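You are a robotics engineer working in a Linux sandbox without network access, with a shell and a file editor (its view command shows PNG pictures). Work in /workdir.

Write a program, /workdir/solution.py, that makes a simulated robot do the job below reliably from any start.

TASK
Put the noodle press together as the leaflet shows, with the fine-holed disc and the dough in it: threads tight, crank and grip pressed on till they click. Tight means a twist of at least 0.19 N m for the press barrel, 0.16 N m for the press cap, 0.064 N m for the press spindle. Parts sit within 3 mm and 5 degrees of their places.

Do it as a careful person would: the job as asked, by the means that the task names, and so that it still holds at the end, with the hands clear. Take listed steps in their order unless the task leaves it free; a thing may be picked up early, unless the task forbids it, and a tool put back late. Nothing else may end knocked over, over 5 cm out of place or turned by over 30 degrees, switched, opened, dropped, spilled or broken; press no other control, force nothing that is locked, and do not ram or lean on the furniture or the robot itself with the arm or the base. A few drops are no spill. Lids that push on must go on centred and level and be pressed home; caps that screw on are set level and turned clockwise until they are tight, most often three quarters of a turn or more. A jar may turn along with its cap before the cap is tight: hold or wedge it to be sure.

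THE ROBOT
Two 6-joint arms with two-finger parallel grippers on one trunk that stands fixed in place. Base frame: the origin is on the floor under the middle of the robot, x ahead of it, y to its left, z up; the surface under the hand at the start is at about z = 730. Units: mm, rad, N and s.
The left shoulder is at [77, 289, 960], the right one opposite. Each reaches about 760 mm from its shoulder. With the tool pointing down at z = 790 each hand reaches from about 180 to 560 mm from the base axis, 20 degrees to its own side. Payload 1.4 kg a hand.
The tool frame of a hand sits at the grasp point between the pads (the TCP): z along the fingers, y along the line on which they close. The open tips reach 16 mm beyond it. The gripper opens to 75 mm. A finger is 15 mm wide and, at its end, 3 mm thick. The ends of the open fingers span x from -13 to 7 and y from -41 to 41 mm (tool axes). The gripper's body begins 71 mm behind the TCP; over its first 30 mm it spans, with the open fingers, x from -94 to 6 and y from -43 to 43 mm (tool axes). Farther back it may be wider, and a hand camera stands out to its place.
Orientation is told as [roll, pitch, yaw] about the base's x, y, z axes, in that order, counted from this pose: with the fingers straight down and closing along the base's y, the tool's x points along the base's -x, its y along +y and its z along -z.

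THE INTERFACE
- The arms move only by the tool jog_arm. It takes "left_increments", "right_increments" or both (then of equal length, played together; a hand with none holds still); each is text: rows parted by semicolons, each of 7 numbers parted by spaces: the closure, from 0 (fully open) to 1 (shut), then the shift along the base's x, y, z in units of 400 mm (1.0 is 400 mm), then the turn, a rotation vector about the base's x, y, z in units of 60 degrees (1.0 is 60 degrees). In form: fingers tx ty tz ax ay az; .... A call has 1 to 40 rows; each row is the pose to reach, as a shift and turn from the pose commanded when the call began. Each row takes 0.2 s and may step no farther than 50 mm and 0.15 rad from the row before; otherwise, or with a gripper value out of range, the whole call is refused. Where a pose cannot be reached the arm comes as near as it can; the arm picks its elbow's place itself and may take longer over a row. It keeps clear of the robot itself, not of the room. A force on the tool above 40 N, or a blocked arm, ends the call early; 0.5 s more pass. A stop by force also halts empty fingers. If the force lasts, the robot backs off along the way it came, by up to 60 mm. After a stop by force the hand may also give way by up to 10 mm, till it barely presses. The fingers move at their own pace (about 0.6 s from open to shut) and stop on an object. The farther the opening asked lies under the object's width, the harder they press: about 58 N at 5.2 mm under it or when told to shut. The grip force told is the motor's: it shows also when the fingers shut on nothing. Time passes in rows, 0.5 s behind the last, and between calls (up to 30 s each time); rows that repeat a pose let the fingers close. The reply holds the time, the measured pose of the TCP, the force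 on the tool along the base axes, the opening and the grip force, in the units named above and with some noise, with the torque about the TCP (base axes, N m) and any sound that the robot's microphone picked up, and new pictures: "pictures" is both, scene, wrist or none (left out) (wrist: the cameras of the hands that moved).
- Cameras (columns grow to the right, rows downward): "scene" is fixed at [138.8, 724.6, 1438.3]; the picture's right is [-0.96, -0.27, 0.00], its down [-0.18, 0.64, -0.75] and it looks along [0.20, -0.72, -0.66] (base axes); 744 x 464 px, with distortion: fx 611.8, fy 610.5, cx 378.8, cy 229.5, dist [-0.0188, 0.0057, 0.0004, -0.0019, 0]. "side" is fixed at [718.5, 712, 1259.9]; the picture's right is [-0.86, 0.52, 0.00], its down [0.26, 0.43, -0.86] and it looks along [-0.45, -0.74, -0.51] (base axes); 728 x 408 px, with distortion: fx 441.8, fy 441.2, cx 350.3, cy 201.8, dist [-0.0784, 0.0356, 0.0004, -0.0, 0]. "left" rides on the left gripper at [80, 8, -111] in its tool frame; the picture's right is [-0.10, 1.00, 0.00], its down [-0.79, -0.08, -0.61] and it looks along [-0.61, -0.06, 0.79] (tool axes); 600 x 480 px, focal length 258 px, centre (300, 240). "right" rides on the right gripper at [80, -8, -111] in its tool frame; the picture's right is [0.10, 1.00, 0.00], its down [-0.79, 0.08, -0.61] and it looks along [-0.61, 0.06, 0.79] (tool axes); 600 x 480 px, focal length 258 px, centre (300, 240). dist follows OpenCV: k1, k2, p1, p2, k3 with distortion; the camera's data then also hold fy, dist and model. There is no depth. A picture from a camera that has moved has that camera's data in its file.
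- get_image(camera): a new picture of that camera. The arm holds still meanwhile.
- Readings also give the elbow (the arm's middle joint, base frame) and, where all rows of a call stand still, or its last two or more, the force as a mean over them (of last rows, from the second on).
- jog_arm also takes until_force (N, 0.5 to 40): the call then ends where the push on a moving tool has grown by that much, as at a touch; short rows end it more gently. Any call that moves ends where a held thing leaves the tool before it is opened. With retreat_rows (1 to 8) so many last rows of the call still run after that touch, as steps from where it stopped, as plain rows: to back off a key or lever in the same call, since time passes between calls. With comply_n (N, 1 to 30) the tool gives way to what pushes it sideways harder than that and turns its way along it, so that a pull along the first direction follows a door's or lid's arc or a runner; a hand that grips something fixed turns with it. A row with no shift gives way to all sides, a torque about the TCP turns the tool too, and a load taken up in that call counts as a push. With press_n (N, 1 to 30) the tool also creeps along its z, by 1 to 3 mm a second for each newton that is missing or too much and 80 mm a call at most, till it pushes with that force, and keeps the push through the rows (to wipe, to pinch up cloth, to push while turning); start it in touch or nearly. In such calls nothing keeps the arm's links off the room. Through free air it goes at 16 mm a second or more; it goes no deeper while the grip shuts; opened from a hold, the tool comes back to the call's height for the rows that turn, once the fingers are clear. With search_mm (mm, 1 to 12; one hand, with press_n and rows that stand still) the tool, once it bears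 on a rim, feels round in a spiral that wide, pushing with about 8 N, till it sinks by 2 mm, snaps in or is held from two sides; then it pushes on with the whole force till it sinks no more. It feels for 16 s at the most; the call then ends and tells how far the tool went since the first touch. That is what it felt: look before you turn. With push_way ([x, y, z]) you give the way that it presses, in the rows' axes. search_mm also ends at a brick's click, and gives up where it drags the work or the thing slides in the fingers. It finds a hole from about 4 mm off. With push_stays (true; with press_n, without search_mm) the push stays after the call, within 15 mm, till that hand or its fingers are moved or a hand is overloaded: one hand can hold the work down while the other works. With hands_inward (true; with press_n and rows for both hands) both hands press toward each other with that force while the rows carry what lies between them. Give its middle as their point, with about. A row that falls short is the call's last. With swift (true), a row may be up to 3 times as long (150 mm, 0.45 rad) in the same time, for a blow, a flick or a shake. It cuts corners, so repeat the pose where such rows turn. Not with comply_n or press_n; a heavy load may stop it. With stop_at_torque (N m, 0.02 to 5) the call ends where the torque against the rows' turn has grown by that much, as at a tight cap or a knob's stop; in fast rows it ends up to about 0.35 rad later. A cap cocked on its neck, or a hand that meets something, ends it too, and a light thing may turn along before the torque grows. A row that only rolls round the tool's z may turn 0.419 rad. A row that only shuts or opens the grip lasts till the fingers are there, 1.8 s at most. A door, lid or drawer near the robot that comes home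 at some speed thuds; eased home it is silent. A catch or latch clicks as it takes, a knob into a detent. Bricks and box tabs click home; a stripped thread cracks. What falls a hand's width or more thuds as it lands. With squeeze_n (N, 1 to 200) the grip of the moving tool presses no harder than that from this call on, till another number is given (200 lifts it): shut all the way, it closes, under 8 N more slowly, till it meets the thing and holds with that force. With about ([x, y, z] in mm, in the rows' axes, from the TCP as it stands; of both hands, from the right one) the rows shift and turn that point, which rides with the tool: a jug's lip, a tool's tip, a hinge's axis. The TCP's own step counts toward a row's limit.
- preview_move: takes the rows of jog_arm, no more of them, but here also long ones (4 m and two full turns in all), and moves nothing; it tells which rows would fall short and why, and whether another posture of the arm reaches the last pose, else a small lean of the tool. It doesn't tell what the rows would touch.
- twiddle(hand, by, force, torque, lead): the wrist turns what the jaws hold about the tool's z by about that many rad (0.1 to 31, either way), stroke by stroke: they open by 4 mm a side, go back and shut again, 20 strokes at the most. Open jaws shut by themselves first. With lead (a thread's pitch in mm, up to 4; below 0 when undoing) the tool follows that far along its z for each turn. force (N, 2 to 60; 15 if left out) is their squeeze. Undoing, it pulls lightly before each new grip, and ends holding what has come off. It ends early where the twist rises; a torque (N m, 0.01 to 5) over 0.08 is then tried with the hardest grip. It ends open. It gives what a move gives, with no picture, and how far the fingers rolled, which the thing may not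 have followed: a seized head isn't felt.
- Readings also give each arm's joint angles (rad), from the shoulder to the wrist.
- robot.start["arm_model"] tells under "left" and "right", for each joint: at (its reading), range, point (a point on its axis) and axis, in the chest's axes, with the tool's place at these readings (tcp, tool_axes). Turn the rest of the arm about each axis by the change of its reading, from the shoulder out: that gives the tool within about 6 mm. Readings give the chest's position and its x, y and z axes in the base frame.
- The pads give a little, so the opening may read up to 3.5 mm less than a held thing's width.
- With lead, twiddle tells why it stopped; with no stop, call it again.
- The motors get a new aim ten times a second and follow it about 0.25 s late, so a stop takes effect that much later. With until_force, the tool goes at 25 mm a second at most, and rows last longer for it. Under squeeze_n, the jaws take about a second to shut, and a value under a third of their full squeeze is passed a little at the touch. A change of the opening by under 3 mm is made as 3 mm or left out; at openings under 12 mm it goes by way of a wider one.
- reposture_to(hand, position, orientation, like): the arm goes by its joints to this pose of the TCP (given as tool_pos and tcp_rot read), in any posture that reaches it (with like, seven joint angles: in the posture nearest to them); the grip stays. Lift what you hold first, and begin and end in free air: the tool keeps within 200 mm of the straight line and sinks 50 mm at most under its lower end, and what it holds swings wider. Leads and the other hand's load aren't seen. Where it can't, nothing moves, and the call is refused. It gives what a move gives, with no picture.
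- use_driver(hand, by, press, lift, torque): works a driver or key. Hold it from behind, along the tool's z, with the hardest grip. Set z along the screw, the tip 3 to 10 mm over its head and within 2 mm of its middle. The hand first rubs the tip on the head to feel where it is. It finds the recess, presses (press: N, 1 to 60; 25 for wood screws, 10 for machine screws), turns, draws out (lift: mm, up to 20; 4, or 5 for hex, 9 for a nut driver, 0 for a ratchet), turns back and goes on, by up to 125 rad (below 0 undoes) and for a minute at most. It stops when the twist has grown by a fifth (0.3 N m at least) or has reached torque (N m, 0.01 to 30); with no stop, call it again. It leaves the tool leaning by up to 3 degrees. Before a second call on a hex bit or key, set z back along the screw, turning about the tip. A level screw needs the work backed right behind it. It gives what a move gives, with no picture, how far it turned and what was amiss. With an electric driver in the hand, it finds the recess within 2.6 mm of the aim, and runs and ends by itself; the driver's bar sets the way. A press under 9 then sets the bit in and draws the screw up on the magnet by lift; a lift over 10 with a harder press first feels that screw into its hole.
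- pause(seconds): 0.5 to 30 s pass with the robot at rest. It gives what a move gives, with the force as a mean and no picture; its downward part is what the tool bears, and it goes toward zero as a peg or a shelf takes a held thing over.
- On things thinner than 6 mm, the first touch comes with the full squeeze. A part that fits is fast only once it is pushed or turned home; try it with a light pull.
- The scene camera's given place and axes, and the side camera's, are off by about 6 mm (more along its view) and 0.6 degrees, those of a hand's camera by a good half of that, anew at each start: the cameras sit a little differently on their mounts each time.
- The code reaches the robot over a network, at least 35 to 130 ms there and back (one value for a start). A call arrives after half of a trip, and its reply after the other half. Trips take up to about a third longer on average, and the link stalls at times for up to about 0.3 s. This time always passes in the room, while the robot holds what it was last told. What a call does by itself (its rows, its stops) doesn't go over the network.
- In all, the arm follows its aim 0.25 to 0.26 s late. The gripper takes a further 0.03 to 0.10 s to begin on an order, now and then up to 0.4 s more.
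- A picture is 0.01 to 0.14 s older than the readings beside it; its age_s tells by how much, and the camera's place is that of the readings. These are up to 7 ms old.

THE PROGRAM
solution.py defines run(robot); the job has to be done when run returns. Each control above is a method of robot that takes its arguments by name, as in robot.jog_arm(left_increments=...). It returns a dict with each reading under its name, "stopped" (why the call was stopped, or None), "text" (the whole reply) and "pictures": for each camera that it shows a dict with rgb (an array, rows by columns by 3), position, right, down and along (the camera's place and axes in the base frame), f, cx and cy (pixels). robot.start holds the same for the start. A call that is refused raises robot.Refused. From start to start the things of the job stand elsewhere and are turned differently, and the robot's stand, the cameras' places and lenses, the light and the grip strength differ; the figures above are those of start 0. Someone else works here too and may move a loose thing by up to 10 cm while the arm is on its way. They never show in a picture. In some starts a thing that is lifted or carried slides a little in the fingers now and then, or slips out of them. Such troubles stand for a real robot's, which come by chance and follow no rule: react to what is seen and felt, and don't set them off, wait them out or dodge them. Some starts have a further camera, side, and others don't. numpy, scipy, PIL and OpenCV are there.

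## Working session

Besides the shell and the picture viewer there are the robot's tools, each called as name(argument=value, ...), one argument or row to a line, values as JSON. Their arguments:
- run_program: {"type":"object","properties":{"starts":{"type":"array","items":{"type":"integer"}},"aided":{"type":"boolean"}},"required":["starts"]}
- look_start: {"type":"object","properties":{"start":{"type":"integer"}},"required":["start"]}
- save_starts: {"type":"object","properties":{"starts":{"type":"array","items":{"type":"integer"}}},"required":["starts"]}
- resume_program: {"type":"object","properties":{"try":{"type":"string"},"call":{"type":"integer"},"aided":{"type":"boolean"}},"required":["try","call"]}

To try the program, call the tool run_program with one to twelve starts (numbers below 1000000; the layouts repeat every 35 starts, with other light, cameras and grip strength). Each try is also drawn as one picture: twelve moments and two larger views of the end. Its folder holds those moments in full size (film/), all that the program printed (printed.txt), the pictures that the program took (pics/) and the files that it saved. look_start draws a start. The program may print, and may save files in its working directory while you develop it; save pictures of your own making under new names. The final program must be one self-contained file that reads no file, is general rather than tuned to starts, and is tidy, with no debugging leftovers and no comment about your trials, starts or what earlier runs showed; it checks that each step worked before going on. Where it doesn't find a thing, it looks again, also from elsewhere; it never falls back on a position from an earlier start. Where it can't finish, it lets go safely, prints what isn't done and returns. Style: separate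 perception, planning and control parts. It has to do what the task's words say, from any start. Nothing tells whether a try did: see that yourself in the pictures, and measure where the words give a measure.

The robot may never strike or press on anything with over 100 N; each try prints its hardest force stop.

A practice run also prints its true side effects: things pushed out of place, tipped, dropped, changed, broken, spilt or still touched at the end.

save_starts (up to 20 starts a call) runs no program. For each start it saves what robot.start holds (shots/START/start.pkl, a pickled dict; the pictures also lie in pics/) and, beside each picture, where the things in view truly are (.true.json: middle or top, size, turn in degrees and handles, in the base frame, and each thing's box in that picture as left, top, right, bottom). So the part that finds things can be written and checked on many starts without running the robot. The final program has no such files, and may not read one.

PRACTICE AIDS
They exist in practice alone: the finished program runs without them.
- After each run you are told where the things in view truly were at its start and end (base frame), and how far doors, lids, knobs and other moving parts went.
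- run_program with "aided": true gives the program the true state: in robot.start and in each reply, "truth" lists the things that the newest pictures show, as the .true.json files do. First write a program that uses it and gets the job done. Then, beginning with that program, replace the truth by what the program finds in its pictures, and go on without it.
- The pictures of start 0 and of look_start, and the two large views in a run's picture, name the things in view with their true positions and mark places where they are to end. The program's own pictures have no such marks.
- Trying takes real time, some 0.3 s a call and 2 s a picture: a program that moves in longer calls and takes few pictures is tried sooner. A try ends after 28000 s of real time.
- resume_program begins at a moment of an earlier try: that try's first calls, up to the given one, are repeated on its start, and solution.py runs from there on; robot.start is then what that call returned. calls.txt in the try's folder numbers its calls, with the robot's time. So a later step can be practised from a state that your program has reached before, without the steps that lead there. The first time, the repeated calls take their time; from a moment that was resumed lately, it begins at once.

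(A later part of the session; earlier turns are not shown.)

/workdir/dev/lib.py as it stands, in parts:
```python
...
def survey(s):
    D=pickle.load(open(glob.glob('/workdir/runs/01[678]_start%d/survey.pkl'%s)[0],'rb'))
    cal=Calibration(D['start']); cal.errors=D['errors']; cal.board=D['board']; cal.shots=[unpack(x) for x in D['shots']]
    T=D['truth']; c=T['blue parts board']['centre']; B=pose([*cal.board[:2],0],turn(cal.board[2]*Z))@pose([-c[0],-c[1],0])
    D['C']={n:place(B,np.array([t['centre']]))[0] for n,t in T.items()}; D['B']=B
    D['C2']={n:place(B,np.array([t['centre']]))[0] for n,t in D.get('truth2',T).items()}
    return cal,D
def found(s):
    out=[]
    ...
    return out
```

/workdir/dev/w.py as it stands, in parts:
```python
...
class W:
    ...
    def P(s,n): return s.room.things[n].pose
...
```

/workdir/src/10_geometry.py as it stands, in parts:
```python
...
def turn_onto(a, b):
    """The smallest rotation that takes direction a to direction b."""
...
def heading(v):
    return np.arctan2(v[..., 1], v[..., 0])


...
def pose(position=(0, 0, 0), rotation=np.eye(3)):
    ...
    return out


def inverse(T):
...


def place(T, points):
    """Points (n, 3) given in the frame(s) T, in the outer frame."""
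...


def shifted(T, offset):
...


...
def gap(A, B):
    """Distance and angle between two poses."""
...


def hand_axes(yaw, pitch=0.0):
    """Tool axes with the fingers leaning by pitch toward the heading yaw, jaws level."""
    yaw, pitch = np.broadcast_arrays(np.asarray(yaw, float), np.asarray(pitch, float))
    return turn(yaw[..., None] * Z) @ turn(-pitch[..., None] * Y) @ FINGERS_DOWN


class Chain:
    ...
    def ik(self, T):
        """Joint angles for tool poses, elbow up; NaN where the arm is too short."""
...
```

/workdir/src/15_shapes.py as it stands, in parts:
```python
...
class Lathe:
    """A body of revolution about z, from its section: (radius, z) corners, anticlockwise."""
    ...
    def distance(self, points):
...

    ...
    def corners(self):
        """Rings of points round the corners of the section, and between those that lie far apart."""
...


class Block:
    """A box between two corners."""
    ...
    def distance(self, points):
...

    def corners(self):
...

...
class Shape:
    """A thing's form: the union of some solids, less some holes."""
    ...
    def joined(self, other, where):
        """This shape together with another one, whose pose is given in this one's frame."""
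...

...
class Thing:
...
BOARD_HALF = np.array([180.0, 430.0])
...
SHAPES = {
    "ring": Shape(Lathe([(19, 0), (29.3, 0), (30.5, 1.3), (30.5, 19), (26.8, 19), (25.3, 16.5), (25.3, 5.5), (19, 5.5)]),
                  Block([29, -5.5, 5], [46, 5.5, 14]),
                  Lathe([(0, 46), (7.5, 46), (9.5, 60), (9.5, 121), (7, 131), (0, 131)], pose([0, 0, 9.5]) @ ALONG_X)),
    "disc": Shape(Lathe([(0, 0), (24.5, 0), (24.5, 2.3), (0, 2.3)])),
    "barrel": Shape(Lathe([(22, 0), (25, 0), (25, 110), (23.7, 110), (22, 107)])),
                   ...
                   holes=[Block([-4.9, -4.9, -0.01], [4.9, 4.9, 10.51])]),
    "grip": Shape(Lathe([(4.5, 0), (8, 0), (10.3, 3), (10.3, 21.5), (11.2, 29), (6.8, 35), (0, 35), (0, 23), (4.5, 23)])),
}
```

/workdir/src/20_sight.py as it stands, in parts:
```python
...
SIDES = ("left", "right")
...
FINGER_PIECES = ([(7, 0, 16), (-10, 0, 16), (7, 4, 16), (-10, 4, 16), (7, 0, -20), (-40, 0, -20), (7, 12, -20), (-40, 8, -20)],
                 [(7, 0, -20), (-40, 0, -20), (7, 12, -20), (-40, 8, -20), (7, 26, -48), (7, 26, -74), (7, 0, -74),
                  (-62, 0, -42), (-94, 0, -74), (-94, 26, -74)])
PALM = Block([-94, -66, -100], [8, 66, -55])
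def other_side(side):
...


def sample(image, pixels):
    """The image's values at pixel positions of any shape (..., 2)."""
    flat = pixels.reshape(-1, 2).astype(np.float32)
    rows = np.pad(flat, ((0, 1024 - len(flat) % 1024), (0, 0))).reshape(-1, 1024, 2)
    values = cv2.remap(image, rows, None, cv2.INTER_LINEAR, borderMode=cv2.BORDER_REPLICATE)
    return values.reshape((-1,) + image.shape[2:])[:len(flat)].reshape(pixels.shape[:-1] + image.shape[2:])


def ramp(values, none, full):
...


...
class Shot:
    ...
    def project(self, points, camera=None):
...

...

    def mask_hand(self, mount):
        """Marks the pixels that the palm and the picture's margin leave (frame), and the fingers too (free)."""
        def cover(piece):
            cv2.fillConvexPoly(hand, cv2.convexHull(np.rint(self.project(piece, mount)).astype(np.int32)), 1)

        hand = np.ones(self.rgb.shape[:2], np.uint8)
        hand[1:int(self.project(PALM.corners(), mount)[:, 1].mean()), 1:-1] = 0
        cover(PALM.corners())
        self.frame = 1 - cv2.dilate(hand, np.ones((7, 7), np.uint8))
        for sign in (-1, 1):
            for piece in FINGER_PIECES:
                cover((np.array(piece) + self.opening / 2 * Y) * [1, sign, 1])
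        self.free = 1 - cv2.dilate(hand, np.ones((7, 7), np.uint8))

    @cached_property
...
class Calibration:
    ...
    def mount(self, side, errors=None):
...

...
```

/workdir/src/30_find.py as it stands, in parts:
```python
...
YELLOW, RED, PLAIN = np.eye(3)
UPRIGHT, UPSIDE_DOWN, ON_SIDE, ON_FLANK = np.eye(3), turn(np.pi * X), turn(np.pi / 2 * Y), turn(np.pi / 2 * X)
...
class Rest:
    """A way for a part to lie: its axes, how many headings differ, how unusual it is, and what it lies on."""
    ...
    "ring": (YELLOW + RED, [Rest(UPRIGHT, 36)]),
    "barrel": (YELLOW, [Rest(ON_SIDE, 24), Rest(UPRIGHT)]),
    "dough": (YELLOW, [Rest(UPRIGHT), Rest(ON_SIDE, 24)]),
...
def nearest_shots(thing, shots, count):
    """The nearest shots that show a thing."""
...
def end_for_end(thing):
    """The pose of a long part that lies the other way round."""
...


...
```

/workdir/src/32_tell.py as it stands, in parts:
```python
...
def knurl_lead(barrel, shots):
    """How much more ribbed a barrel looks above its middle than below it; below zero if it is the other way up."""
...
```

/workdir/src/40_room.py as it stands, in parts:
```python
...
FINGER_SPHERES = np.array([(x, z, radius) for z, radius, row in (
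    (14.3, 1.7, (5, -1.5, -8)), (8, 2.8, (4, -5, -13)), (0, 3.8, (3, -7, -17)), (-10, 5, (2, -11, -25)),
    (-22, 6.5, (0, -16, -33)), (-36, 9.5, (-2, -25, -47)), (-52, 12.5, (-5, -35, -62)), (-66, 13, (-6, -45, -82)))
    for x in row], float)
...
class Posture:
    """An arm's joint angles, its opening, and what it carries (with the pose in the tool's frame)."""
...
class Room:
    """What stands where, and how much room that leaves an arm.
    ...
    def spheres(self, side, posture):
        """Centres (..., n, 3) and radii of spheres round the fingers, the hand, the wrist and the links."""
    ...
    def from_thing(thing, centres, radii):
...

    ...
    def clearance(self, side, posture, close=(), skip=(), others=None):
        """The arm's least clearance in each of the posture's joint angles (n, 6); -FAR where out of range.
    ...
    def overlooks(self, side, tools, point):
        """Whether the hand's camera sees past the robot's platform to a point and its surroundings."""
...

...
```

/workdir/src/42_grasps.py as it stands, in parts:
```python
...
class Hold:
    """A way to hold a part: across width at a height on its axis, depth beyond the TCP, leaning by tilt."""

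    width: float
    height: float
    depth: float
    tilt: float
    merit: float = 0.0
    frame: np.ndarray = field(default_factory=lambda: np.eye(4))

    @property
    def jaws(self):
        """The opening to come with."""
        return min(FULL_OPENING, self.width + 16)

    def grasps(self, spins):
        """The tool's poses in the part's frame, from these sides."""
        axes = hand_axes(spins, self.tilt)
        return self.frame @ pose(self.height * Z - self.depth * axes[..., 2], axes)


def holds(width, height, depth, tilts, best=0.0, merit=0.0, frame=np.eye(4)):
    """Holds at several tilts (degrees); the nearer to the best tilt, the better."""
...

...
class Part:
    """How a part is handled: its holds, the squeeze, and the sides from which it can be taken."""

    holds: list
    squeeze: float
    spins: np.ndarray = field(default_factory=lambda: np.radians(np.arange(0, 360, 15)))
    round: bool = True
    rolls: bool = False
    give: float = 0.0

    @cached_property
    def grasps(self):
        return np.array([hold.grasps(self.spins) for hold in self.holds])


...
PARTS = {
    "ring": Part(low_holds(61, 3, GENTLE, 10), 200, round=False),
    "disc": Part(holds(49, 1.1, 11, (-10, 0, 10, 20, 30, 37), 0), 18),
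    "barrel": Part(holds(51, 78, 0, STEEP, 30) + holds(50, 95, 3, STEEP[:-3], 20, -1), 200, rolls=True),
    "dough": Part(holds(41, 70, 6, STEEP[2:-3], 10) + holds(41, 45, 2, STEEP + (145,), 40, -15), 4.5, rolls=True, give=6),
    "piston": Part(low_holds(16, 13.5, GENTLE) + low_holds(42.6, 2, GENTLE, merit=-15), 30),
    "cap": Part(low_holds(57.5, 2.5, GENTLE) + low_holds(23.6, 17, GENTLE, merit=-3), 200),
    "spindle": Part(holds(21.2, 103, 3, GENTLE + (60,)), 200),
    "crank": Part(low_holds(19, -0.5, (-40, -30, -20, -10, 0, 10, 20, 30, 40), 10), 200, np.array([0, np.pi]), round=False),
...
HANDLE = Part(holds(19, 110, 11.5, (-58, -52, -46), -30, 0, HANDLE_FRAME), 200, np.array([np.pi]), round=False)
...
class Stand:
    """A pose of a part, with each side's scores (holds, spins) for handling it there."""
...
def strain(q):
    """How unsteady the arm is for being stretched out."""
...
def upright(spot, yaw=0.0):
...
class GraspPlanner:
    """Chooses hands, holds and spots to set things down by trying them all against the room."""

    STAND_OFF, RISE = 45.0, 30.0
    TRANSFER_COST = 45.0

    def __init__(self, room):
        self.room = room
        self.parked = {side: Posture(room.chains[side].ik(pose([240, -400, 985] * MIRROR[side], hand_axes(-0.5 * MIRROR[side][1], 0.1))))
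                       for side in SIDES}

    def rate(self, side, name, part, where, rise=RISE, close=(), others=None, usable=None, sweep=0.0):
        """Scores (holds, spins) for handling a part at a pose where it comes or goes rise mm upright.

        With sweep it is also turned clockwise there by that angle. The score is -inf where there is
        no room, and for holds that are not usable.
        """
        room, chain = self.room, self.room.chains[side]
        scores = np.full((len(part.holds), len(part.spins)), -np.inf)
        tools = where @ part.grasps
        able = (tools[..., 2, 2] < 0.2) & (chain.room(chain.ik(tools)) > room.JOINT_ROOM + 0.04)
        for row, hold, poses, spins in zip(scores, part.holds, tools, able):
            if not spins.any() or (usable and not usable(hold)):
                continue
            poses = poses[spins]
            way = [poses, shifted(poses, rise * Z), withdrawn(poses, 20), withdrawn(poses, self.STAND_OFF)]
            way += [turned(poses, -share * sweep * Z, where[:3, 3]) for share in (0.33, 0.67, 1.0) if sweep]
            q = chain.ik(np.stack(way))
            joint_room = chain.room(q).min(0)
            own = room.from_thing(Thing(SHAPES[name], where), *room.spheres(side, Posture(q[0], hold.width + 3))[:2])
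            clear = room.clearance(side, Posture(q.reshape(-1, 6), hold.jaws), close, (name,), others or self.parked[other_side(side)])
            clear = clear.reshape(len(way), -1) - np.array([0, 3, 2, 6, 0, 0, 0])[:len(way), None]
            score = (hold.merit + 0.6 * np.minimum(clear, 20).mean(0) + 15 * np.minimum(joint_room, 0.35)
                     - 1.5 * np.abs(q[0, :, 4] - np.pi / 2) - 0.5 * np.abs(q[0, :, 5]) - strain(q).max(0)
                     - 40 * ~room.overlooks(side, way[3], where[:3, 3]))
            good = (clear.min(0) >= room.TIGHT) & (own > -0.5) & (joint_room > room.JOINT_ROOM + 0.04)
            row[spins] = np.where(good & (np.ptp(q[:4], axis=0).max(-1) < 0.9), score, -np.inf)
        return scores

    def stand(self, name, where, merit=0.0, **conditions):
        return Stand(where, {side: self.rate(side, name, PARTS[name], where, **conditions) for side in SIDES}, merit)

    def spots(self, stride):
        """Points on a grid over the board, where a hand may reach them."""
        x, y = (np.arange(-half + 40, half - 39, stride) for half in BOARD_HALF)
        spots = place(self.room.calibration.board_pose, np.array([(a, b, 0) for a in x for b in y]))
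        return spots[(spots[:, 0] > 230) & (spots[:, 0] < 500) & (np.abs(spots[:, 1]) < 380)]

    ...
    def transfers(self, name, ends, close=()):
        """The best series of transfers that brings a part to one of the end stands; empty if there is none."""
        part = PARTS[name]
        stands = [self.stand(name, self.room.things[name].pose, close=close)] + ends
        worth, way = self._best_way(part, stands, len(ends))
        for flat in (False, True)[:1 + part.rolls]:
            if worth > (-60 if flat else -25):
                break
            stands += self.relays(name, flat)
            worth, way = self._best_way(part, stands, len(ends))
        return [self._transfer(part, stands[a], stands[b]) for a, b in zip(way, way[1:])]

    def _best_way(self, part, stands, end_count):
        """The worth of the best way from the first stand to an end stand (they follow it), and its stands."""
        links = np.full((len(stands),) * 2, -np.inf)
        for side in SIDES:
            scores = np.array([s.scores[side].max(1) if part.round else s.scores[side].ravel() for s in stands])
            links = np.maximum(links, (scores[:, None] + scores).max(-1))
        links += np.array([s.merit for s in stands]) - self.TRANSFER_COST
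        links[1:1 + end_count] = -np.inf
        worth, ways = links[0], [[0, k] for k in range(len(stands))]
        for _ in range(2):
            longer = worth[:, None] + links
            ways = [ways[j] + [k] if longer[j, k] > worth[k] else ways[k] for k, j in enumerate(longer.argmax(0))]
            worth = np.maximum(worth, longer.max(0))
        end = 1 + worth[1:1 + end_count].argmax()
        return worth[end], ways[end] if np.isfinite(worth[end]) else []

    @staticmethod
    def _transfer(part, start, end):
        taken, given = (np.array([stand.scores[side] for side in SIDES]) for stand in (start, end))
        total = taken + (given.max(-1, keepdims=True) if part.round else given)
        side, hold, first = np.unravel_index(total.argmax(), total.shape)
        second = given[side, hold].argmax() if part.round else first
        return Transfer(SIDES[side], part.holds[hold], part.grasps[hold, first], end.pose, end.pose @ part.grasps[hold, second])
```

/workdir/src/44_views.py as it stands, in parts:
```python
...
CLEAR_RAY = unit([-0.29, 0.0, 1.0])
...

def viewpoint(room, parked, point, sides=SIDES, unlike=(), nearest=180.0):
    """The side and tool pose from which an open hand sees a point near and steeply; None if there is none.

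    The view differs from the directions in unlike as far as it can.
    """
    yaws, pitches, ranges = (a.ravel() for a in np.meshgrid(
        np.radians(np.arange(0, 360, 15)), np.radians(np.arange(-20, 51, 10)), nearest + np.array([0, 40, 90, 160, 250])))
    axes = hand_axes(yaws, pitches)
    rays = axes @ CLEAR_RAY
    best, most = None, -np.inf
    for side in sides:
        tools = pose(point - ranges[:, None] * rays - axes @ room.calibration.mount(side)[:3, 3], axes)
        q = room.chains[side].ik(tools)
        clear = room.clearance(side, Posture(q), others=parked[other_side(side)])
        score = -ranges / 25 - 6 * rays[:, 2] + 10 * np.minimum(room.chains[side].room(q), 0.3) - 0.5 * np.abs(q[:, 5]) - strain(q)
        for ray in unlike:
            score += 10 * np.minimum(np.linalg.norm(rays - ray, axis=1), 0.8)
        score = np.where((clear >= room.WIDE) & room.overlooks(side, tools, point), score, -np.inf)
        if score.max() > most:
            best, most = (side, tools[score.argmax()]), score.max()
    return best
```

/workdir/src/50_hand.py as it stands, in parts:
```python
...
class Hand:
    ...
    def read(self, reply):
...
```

View /workdir/dev/v/a.jpg

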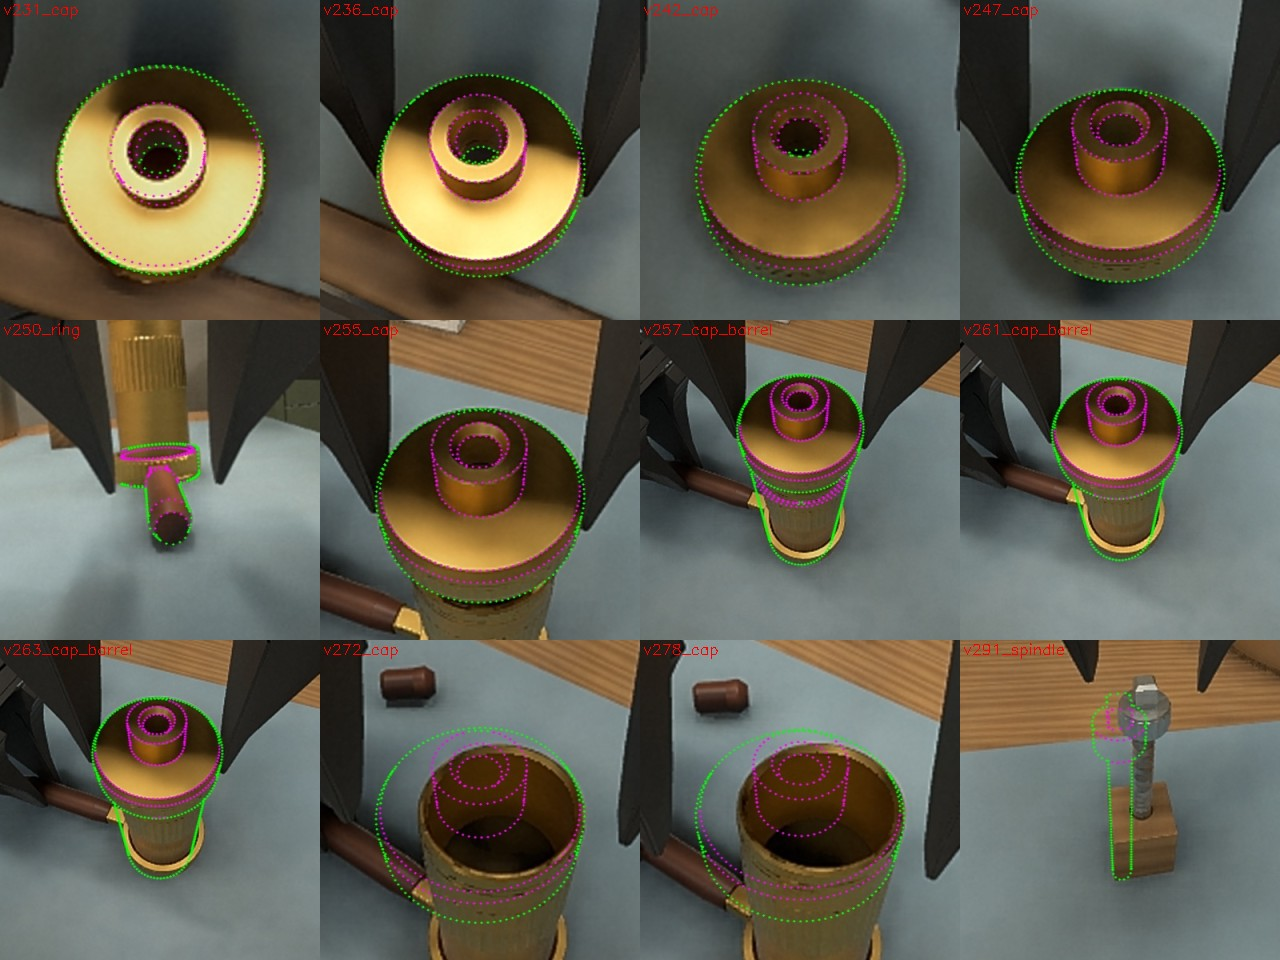

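```bash
cd /workdir
python3 - <<'E'
import re
def sub(p,*pairs):
    s=open(p).read()
    for a,b in zip(pairs[::2],pairs[1::2]):
        assert a in s,(p,a); s=s.replace(a,b)
    open(p,'w').write(s)
sub('src/10_geometry.py','''def hand_axes(''','''def unspun(T, like):
    """The pose T, spun about its own z to be as near as it can to another."""
    return pose(T[:3, 3], turn_onto(like[:3, 2], T[:3, 2]) @ like[:3, :3])


def hand_axes(''')
sub('src/20_sight.py','''    def mask_hand(self, mount):
        """Marks the pixels that the palm and the picture's margin leave (frame), and the fingers too (free)."""
        def cover(piece):
            cv2.fillConvexPoly(hand, cv2.convexHull(np.rint(self.project(piece, mount)).astype(np.int32)), 1)

        hand = np.ones(self.rgb.shape[:2], np.uint8)
        hand[1:int(self.project(PALM.corners(), mount)[:, 1].mean()), 1:-1] = 0
        cover(PALM.corners())
        self.frame = 1 - cv2.dilate(hand, np.ones((7, 7), np.uint8))
        for sign in (-1, 1):
            for piece in FINGER_PIECES:
                cover((np.array(piece) + self.opening / 2 * Y) * [1, sign, 1])
        self.free = 1 - cv2.dilate(hand, np.ones((7, 7), np.uint8))
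''','''    def _uncovered(self, pieces, camera):
        """The pixels that lie well outside these convex pieces."""
        covered = np.zeros(self.rgb.shape[:2], np.uint8)
        for piece in pieces:
            cv2.fillConvexPoly(covered, cv2.convexHull(np.rint(self.project(piece, camera)).astype(np.int32)), 1)
        return 1 - cv2.dilate(covered, np.ones((7, 7), np.uint8))

    def mask_hand(self, mount):
        """Marks the pixels that the palm and the picture's margin leave (frame), and the fingers too (free)."""
        self.frame = np.zeros(self.rgb.shape[:2], np.uint8)
        self.frame[4:int(self.project(PALM.corners(), mount)[:, 1].mean()) - 3, 4:-4] = 1
        self.frame &= self._uncovered([PALM.corners()], mount)
        self.free = self.frame & self._uncovered(finger_pieces(self.opening), mount)

    def mask_other_hand(self, tool, opening):
        uncovered = self._uncovered(finger_pieces(opening) + [PALM.corners()], inverse(tool) @ self.camera)
        self.frame &= uncovered
        self.free &= uncovered
''','''def sample(''','''def finger_pieces(opening):
    return [(np.array(piece) + opening / 2 * Y) * [1, sign, 1] for piece in FINGER_PIECES for sign in (-1, 1)]


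def sample(''')
sub('src/15_shapes.py','''(4.5, 23)])),
}''','''(4.5, 23)])),
}
SHAPES["press"] = SHAPES["ring"].joined(SHAPES["barrel"], pose(7.3 * Z))''')
sub('src/30_find.py','''    "barrel": (YELLOW, [''','''    "press": (YELLOW + RED, [Rest(UPRIGHT, 36)]),
    "barrel": (YELLOW, [''')
sub('src/42_grasps.py','''    rolls: bool = False
    give: float = 0.0
''','''    rolls: bool = False
    give: float = 0.0
    rise: float = 30.0
''','''GENTLE + (60,)), 200),''','''GENTLE + (60,)), 200, rise=50),''',
'''    STAND_OFF, RISE = 45.0, 30.0
''','''    STAND_OFF = 45.0
''','''    def rate(self, side, name, part, where, rise=RISE, close=(), others=None, usable=None, sweep=0.0):
        """Scores (holds, spins) for handling a part at a pose where it comes or goes rise mm upright.
''','''    def rate(self, side, name, part, thing, rise=30.0, close=(), others=None, usable=None, sweep=0.0):
        """Scores (holds, spins) for handling a part, placed as thing, that comes or goes rise mm upright.
''','''        room, chain = self.room, self.room.chains[side]
        scores''','''        room, chain, where = self.room, self.room.chains[side], thing.pose
        scores''','room.from_thing(Thing(SHAPES[name], where), *','room.from_thing(thing, *',
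'''    def stand(self, name, where, merit=0.0, **conditions):
        return Stand(where, {side: self.rate(side, name, PARTS[name], where, **conditions) for side in SIDES}, merit)
''','''    def stand(self, name, where, merit=0.0, sides=SIDES, **conditions):
        part, thing = PARTS[name], Thing(SHAPES[name], where)
        return Stand(where, {side: self.rate(side, name, part, thing, **conditions) if side in sides
                             else np.full(part.grasps.shape[:2], -np.inf) for side in SIDES}, merit)

    def present_stand(self, name, close=()):
        return self.stand(name, self.room.things[name].pose, rise=PARTS[name].rise, close=close)
''','''        stands = [self.stand(name, self.room.things[name].pose, close=close)] + ends
''','''        stands = [self.present_stand(name, close)] + ends
''','''        links = np.full((len(stands),) * 2, -np.inf)
        for side in SIDES:
            scores = np.array([s.scores[side].max(1) if part.round else s.scores[side].ravel() for s in stands])
            links = np.maximum(links, (scores[:, None] + scores).max(-1))
        links += np.array([s.merit for s in stands]) - self.TRANSFER_COST
''','''        links = self.links(part, stands) - self.TRANSFER_COST
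''','''    def _best_way(''','''    @staticmethod
    def links(part, stands):
        """The worth of the best single transfer from each stand to each other one."""
        scores = np.array([np.concatenate([s.scores[side].max(1) if part.round else s.scores[side].ravel() for side in SIDES]) for s in stands])
        return (scores[:, None] + scores).max(-1) + np.array([s.merit for s in stands])

    def _best_way(''','''    def spots(self, stride):
        """Points on a grid over the board, where a hand may reach them."""
        x, y = (np.arange(-half + 40, half - 39, stride) for half in BOARD_HALF)''','''    def spots(self, stride):
        """Points on a grid over the board, where a hand may reach them."""
        x, y = (np.arange(-half + 38, half - 37, stride) for half in BOARD_HALF)''')
s=open('src/44_views.py').read(); s=s[:s.index('def viewpoint')]+'''def viewpoint(room, point, others, dip=1.1, across=None):
    """The side and tool pose from which an open hand sees a point from near; None if there is none.

    others gives, for each side that may look, the posture of the other arm. The view should go down by the
    angle dip and, seen from above, run square to the direction across.
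    """
    yaws, pitches, ranges = (a.ravel() for a in np.meshgrid(
        np.radians(np.arange(0, 360, 12)), np.radians(np.arange(-20, 81, 10)), [180, 210, 240, 270, 310, 360, 430]))
    axes = hand_axes(yaws, pitches)
    rays = axes @ CLEAR_RAY
    merit = -ranges / 25 - 7 * np.abs(np.arcsin(-rays[:, 2]) - dip)
    if across is not None:
        merit += 12 * np.abs(np.sin(heading(rays) - heading(across)))
    best, most = None, -np.inf
    for side, other in others.items():
        tools = pose(point - ranges[:, None] * rays - axes @ room.calibration.mount(side)[:3, 3], axes)
        q = room.chains[side].ik(tools)
        good = (room.clearance(side, Posture(q), others=other) >= room.WIDE) & room.overlooks(side, tools, point)
        centres, radii = (a[2 * len(FINGER_SPHERES):] for a in room.spheres(other_side(side), other)[:2])
        nearest = point - np.clip(rays @ (point - centres).T, 0, ranges[:, None])[..., None] * rays[:, None]
        hidden = ramp((np.linalg.norm(nearest - centres, axis=-1) - radii).min(1), 25, 0)
        score = merit + 10 * np.minimum(room.chains[side].room(q), 0.3) - 0.5 * np.abs(q[:, 5]) - strain(q) - 20 * hidden
        score = np.where(good, score, -np.inf)
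        if score.max() > most:
            best, most = (side, tools[score.argmax()]), score.max()
    return best
'''
open('src/44_views.py','w').write(s)
E
cat > src/46_steps.py <<'E'
# =============================================================================
# Planning: the steps of the work, and the place for it
# =============================================================================

TURNER, HOLDER = "right", "left"
PIN = np.array([53.0, 0.0, 0.0])


@dataclass
class Thread:
    """How a part is screwed on: the hold for it, the twist asked (N m), and a squeeze that slips at about twice that."""

    hold: Hold
    twist: float
    squeeze: float
    pitch: float = 3.0


@dataclass
class Step:
    """How a part joins the press. The heights are those of its underside over the ring's.

    It first meets the press at mouth, the hand brings it down to entry, and it is home at seat.
    """

    name: str
    mouth: float
    entry: float
    seat: float
    thread: Thread = None
    clicks: bool = False
    usable: object = None


STEPS = (
    Step("disc", 23.0, 24.0, 4.8),
    Step("barrel", 19.0, 15.0, 7.3, Thread(Hold(50, 95, 3, 0), 0.19, 18), usable=lambda hold: abs(hold.tilt) < 0.7),
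    Step("dough", 117.3, 62.0, 6.5, usable=lambda hold: hold.height > 60),
    Step("piston", 117.3, 104.0, 88.3, usable=lambda hold: hold.width < 20),
    Step("cap", 117.3, 114.0, 106.0, Thread(Hold(57.5, 8.5, 10, 0), 0.16, 14), usable=lambda hold: hold.width > 50),
    Step("spindle", 136.0, 132.0, 112.3, Thread(Hold(21.2, 103, 3, 0), 0.064, 16)),
    Step("crank", 231.3, 226.0, 221.3, clicks=True),
    Step("grip", 249.3, 238.0, 227.3, clicks=True, usable=lambda hold: abs(hold.tilt) < 1.0),
)
FIRST_TURN = 1.2


def press_shape(places):
    """The ring with the parts that are on it, whose poses are given in its frame."""
    shape = SHAPES["ring"]
    for name, where in places.items():
        if name != "dough":
            shape = shape.joined(SHAPES[name], where)
    return shape


def places_for(step, places):
    """Where the step's part may be home, in the ring's frame; the leaflet's way first."""
    if step.name == "crank":
        yaws = heading(places["spindle"][:3, 0]) + np.pi / 2 * np.arange(4)
        return [upright(step.seat * Z, yaw) for yaw in yaws[np.argsort(np.cos(yaws))]]
    return [upright(step.seat * Z + (places["crank"][:3, :3] @ PIN if step.name == "grip" else 0))]


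def at_height(where, height):
    return shifted(where, (height - where[2, 3]) * Z)


class SitePlanner:
    """Finds where the press is best put together, and how the hands can work on it there."""

    def __init__(self, room, grasps):
        self.room, self.grasps = room, grasps

    def end_stands(self, step, ring, places):
        """Stands from which the step's part can be let down into the press."""
        lowest = max(step.entry, step.mouth - 8)
        return [self.grasps.stand(step.name, ring @ at_height(where, lowest), -60.0 * rank,
                                  (TURNER,) if step.thread else SIDES, rise=step.mouth + 14 - lowest, close=("ring",),
                                  usable=step.usable, sweep=FIRST_TURN * bool(step.thread))
                for rank, where in enumerate(places_for(step, places))]

    def handle_hold(self, others=None):
        """The best hold on the ring's handle, and its score."""
        scores = self.grasps.rate(HOLDER, "ring", HANDLE, self.room.things["ring"], 5, others=others)[:, 0]
        return HANDLE.holds[scores.argmax()], scores.max()

    def stroke(self, hold, centre, others):
        """The first and last yaw of the widest clockwise turn that the turning hand can make round a part."""
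        chain = self.room.chains[TURNER]
        yaws = heading(centre - chain.base) + np.arange(2.0, -2.0, -0.1)
        q = chain.ik(pose(centre) @ hold.grasps(yaws))
        free = self.room.clearance(TURNER, Posture(q, hold.jaws), skip=("ring",), others=others) >= 2 * self.room.TIGHT
        runs, count = ndimage.label(free & (chain.room(q) > 0.13))
        widest = yaws[runs == 1 + np.bincount(runs, minlength=2)[1:].argmax()] if count else yaws[:1]
        return widest[0], widest[-1]

    def sites(self, steps):
        """Stands for the ring at which these steps can be done; those that other parts lie on come last."""
        room, ring = self.room, self.room.things["ring"]
        bases = {side: room.chains[side].base for side in SIDES}
        poses, merits = [], []
        for spot in self.grasps.spots(15):
            reach, span = (np.linalg.norm((spot - bases[side])[:2]) for side in (TURNER, HOLDER))
            if 215 < reach < 365 and span < 690:
                for swing in np.radians(np.arange(-45, 46, 15)):
                    poses.append(upright(spot, heading(bases[HOLDER] - spot) + swing))
                    footing = room.footing(Thing(SHAPES["ring"], poses[-1]), ("ring",))
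                    merits.append(min(footing, 60) / 3 - 60 * (footing < 16) - max(reach - 290, 250 - reach, 0) / 4
                                  - max(span - 560, 0) / 8 - 6 * abs(swing))
        chosen = []
        for k in np.argsort(merits)[::-1]:
            if len(chosen) < 16 and all(np.hypot(*np.multiply(gap(poses[k], poses[j]), (1, 70))) > 35 for j in chosen):
                chosen.append(k)
        try:
            worths = [merits[k] + self._worth(poses[k], steps) for k in chosen]
        finally:
            room.things["ring"] = ring
        return [(worths[k], poses[chosen[k]]) for k in np.argsort(worths)[::-1]]

    def _worth(self, site, steps):
        """How well, with the ring at a site, the hands can hold it, turn the threads and take up the parts."""
        room, places, worth = self.room, {}, 0.0
        for step in STEPS:
            room.things["ring"] = Thing(press_shape(places), site)
            if step in steps:
                taking = self.grasps.present_stand(step.name).scores
                worth += np.clip(max(taking[side].max() for side in SIDES), -40, 5)
            if step in steps and step.thread:
                hold, score = self.handle_hold()
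                others = Posture(room.chains[HOLDER].ik(site @ hold.grasps(HANDLE.spins)[0]), hold.jaws)
                first, last = self.stroke(step.thread.hold, site[:3, 3] + step.mouth * Z, others)
                worth += max(score, -60) / 2 + 4 * (first - last) - 40 * (first - last < 1.0)
            places[step.name] = places_for(step, places)[0]
        return worth
E
cat > dev/p1.py <<'E'
from lib import *
def setup(s):
    cal,D=survey(s); room=Room(cal); gp=GraspPlanner(room); room.postures=dict(gp.parked); F=found(s)
    discs=[f for f in F if f.name=='disc']; fine=min(discs,key=lambda f:np.linalg.norm(f.middle-D['C']['fine-holed disc']))
    for k,f in enumerate(F):
        if f.name=='barrel' and knurl_lead(f.pose,nearest_shots(f,cal.shots,4))<0: f.pose=end_for_end(f)
        room.things[f.name if f.name!='disc' or f is fine else 'disc %d'%k]=f
    return cal,room,gp,SitePlanner(room,gp)
if __name__=='__main__':
  for s in map(int,sys.argv[1:]):
    cal,room,gp,sp=setup(s); t0=time.time(); S=sp.sites(STEPS[1:]); w,P=S[0]
    print(s,cal.board[:2].round(),'%.0fs'%(time.time()-t0),'worths',[int(x[0]) for x in S[:4]],P[:2,3].round(),'yaw %.0f'%np.degrees(heading(P[:3,0])),'reach %.0f'%np.linalg.norm((P[:3,3]-room.chains['right'].base)[:2]),'foot %.0f'%room.footing(Thing(SHAPES['ring'],P),('ring',)),flush=True)
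E
cd dev; export OMP_NUM_THREADS=1; (python3 p1.py $(seq 0 2 34) > /tmp/a.txt 2>&1 & python3 p1.py $(seq 1 2 34) > /tmp/b.txt 2>&1; wait); sort -n /tmp/a.txt /tmp/b.txt
```

```text
0 [364. -74.] 12s worths [112, 108, 107, 104] [ 311. -196.] yaw 72 reach 272 foot 61
1 [377. -21.] 12s worths [112, 101, 98, 92] [ 280. -113.] yaw 73 reach 289 foot 73
2 [ 475. -116.] 8s worths [-11, -13, -13, -55] [ 334. -314.] yaw 84 reach 274 foot 28
3 [417. -20.] 12s worths [9, 6, -1, -1] [ 307. -292.] yaw 68 reach 247 foot 53
4 [418. -81.] 12s worths [100, 96, 93, 90] [ 346. -261.] yaw 72 reach 289 foot 49
5 [459. -26.] 11s worths [88, 86, 79, 78] [ 357. -266.] yaw 73 reach 299 foot 25
6 [430.  32.] 14s worths [84, 81, 73, 45] [ 291. -196.] yaw 100 reach 253 foot 28
7 [474. -68.] 10s worths [88, 87, 87, 86] [ 364. -296.] yaw 72 reach 304 foot 58
8 [431. -13.] 13s worths [29, 28, 28, 20] [ 352. -212.] yaw 75 reach 305 foot 80
9 [ 409. -118.] 12s worths [67, 65, 58, 56] [ 312. -165.] yaw 73 reach 286 foot 73
10 [ 521. -101.] 11s worths [-6, -40, -91, -94] [ 384. -214.] yaw 107 reach 335 foot -2
11 [416.  -1.] 10s worths [67, 39, 38, 37] [ 329. -188.] yaw 74 reach 291 foot 73
12 [467. -67.] 11s worths [97, 89, 88, 82] [ 342. -220.] yaw 88 reach 293 foot 43
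13 [459. -31.] 9s worths [67, 65, 48, 19] [316. -75.] yaw 94 reach 341 foot 22
14 [ 421. -123.] 12s worths [43, 42, 42, 34] [ 339. -244.] yaw 117 reach 284 foot 51
15 [ 424. -119.] 11s worths [107, 105, 100, 92] [ 344. -227.] yaw 73 reach 293 foot 80
16 [475.  -1.] 10s worths [74, 72, 36, 35] [ 340. -145.] yaw 92 reach 320 foot 28
17 [373. -80.] 12s worths [81, 40, -1, -60] [ 272. -260.] yaw 66 reach 216 foot 73
18 [422. -19.] 10s worths [87, 87, 82, 80] [ 354. -171.] yaw 92 reach 321 foot 24
19 [414. -31.] 12s worths [97, 97, 95, 95] [ 282. -179.] yaw 85 reach 253 foot 43
20 [506.  21.] 11s worths [80, 75, 74, 72] [ 361. -234.] yaw 89 reach 308 foot 28
21 [425.  -8.] 8s worths [35, 29, 28, 26] [ 317. -163.] yaw 74 reach 291 foot 58
22 [460. -14.] 10s worths [103, 99, 99, 95] [ 352. -213.] yaw 75 reach 305 foot 58
23 [415. -75.] 11s worths [0, -8, -8, -11] [ 330. -301.] yaw 69 reach 270 foot 33
24 [ 477. -169.] 10s worths [26, -21, -59, -69] [ 335. -111.] yaw 94 reach 334 foot 20
25 [ 462. -180.] 10s worths [85, 82, 79, 76] [ 346. -314.] yaw 70 reach 286 foot 58
26 [371. -17.] 15s worths [97, 84, 75, 75] [ 261. -185.] yaw 68 reach 232 foot 35
27 [ 480. -156.] 6s worths [46, 45, 40, 40] [ 339. -179.] yaw 75 reach 304 foot 28
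28 [518. -92.] 10s worths [-78, -90, -97, -99] [ 369. -238.] yaw 105 reach 316 foot 9
29 [ 467. -135.] 11s worths [96, 89, 80, 78] [ 323. -192.] yaw 88 reach 284 foot 28
30 [319. -26.] 13s worths [103, 101, 31, -12] [ 306. -208.] yaw 71 reach 263 foot 47
31 [ 416. -127.] 9s worths [9, 7, 5, 4] [ 274. -157.] yaw 70 reach 257 foot 28
32 [373. -68.] 10s worths [64, 57, 55, 51] [ 337. -221.] yaw 73 reach 288 foot 80
33 [ 365. -119.] 12s worths [107, 106, 101, 92] [ 344. -226.] yaw 73 reach 293 foot 80
34 [370. -24.] 11s worths [112, 112, 111, 107] [ 315. -175.] yaw 73 reach 284 foot 80
```

```bash
cd /workdir; python3 - <<'E'
s=open('src/46_steps.py').read()
s=s[:s.index('    def sites(self')]+'''    def site(self, steps):
        """The best pose of the ring for these steps, and the loose parts that have to make room for it."""
        room, things = self.room, self.room.things
        bases = {side: room.chains[side].base for side in SIDES}
        corners = {name: place(thing.pose, thing.shape.corners) for name, thing in things.items() if name != "ring"}
        options = []
        for spot in self.grasps.spots(15):
            reach, span = (np.linalg.norm((spot - bases[side])[:2]) for side in (TURNER, HOLDER))
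            for yaw in np.radians(np.arange(50, 126, 12)) if 215 < reach < 365 and span < 690 else ():
                site = upright(spot, yaw)
                inside = [name for name, points in corners.items() if WORK_SPACE.distance(place(inverse(site), points)).min() < 0]
                merit = -max(reach - 290, 250 - reach, 0) / 4 - max(span - 560, 0) / 8 - 8 * abs(yaw - 1.3)
                options.append((merit - self.CLEARING * len(inside), site, [name for name in inside if name in LOOSE]))
        chosen = []
        for option in sorted(options, key=lambda option: -option[0]):
            if len(chosen) < 16 and all(np.hypot(*np.multiply(gap(option[1], other[1]), (1, 70))) > 35 for other in chosen):
                chosen.append(option)
        try:
            worths = []
            for merit, site, in_the_way in chosen:
                room.things = {name: thing for name, thing in things.items() if name not in in_the_way}
                worths.append(merit + self._worth(site, steps, in_the_way))
        finally:
            room.things = things
        return chosen[np.argmax(worths)][1:], max(worths)

    def _worth(self, site, steps, in_the_way):
        """How well, with the ring at a site, the hands can hold it, turn the threads and take up the parts.

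        Loose parts that the press would hem in are added to in_the_way.
        """
        room, places = self.room, {}
        worth = -200.0 * (room.footing(Thing(SHAPES["ring"], site), ("ring",)) < 14)
        for step in STEPS:
            if step in steps and step.name in room.things:
                room.things.pop("ring", None)
                freely = self.grasps.present_stand(step.name).best
                room.things["ring"] = Thing(press_shape(places), site)
                loss = max(freely, -60) - max(self.grasps.present_stand(step.name).best, -60)
                if loss > self.CLEARING and step.name in LOOSE:
                    in_the_way.append(step.name)
                worth -= min(loss, self.CLEARING) if step.name in LOOSE else 2 * loss
                del room.things[step.name]
            if step in steps and step.thread:
                room.things["ring"] = Thing(press_shape(places), site)
                hold, score = self.handle_hold()
                others = Posture(room.chains[HOLDER].ik(site @ hold.grasps(HANDLE.spins)[0]), hold.jaws)
                first, last = self.stroke(step.thread.hold, site[:3, 3] + step.mouth * Z, others)
                worth += max(score, -100) / 2 + 4 * (first - last) - 60 * (first - last < 1.0)
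            places[step.name] = places_for(step, places)[0]
        return worth
'''
s=s.replace('''FIRST_TURN = 1.2
''','''FIRST_TURN = 1.2
LOOSE = ("barrel", "dough", "piston", "cap", "grip")
# The space that the press and the hand on its handle take up, in the ring's frame.
WORK_SPACE = Shape(Lathe([(0, -15), (62, -15), (62, 260), (0, 260)]), Block([0, -36, -15], [185, 36, 45]),
                   Block([60, -42, 22], [300, 42, 45]), Block([40, -75, 45], [300, 75, 200]))
''').replace('''    def __init__(self, room, grasps):''','''    CLEARING = 25.0

    def __init__(self, room, grasps):''')
open('src/46_steps.py','w').write(s)
s=open('src/42_grasps.py').read()
s=s.replace('''    merit: float = 0.0


@dataclass
class Transfer''','''    merit: float = 0.0

    @property
    def best(self):
        return max(scores.max() for scores in self.scores.values())


@dataclass
class Transfer''');open('src/42_grasps.py','w').write(s)
s=open('dev/p1.py').read()
s=s.replace("S=sp.sites(STEPS[1:]); w,P=S[0]","(P,b),w=sp.site(STEPS[1:])").replace("'worths',[int(x[0]) for x in S[:4]]","int(w),b");open('dev/p1.py','w').write(s)
E
cd dev; export OMP_NUM_THREADS=1; (python3 p1.py $(seq 0 2 34) > /tmp/a.txt 2>&1 & python3 p1.py $(seq 1 2 34) > /tmp/b.txt 2>&1; wait); sort -n /tmp/a.txt /tmp/b.txt
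```

```text
0 [364. -74.] 20s 60 [] [ 296. -195.] yaw 62 reach 258 foot 80
1 [377. -21.] 22s 61 [] [ 250. -128.] yaw 74 reach 256 foot 43
2 [ 475. -116.] 12s 47 [] [ 363. -209.] yaw 62 reach 317 foot 32
3 [417. -20.] 19s 57 [] [ 336. -202.] yaw 62 reach 293 foot 31
4 [418. -81.] 19s 56 [] [ 348. -186.] yaw 74 reach 310 foot 31
5 [459. -26.] 18s 54 [] [ 330. -145.] yaw 62 reach 311 foot 35
6 [430.  32.] 22s 56 [] [ 291. -211.] yaw 62 reach 247 foot 28
7 [474. -68.] 17s 44 [] [ 333. -191.] yaw 98 reach 294 foot 28
8 [431. -13.] 22s 60 [] [ 307. -198.] yaw 62 reach 267 foot 43
9 [ 409. -118.] 20s 61 [] [ 327. -195.] yaw 74 reach 287 foot 80
10 [ 521. -101.] 11s -7 ['barrel'] [ 386. -244.] yaw 74 reach 330 foot -2
11 [416.  -1.] 14s 41 [] [ 344. -188.] yaw 62 reach 305 foot 80
12 [467. -67.] 18s 35 ['dough'] [ 327. -190.] yaw 62 reach 289 foot 9
13 [459. -31.] 12s 26 ['cap'] [ 342. -241.] yaw 74 reach 288 foot -2
14 [ 421. -123.] 19s 36 ['dough'] [ 324. -199.] yaw 74 reach 283 foot -10
15 [ 424. -119.] 20s 60 [] [ 314. -197.] yaw 62 reach 274 foot 30
16 [475.  -1.] 15s 29 ['dough'] [ 340. -145.] yaw 74 reach 320 foot 2
17 [373. -80.] 18s 35 ['barrel'] [ 245. -125.] yaw 74 reach 255 foot -2
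18 [422. -19.] 15s 47 [] [ 339. -201.] yaw 62 reach 296 foot 33
19 [414. -31.] 21s 61 [] [ 270. -103.] yaw 86 reach 287 foot 28
20 [506.  21.] 18s 50 [] [ 361. -249.] yaw 74 reach 305 foot 29
21 [425.  -8.] 14s 62 [] [ 303. -179.] yaw 74 reach 271 foot 43
22 [460. -14.] 18s 58 [] [ 321. -184.] yaw 74 reach 286 foot 28
23 [415. -75.] 17s 34 ['grip'] [ 332. -196.] yaw 62 reach 291 foot 5
24 [ 477. -169.] 13s 26 ['barrel'] [ 335. -216.] yaw 86 reach 288 foot -2
25 [ 462. -180.] 18s 44 [] [ 378. -255.] yaw 74 reach 321 foot 28
26 [371. -17.] 25s 59 [] [230. -66.] yaw 86 reach 290 foot 28
27 [ 480. -156.] 9s 58 [] [ 340. -209.] yaw 74 reach 294 foot 28
28 [518. -92.] 13s 5 ['barrel'] [ 368. -268.] yaw 98 reach 310 foot 9
29 [ 467. -135.] 16s 44 [] [ 324. -177.] yaw 98 reach 291 foot 28
30 [319. -26.] 15s 37 ['dough'] [ 263. -146.] yaw 74 reach 255 foot -15
31 [ 416. -127.] 14s 62 [] [ 274. -172.] yaw 74 reach 249 foot 28
32 [373. -68.] 16s 60 [] [ 322. -191.] yaw 62 reach 284 foot 37
33 [ 365. -119.] 19s 54 [] [ 343. -181.] yaw 74 reach 307 foot 34
34 [370. -24.] 17s 62 [] [ 270. -159.] yaw 74 reach 253 foot 74
```

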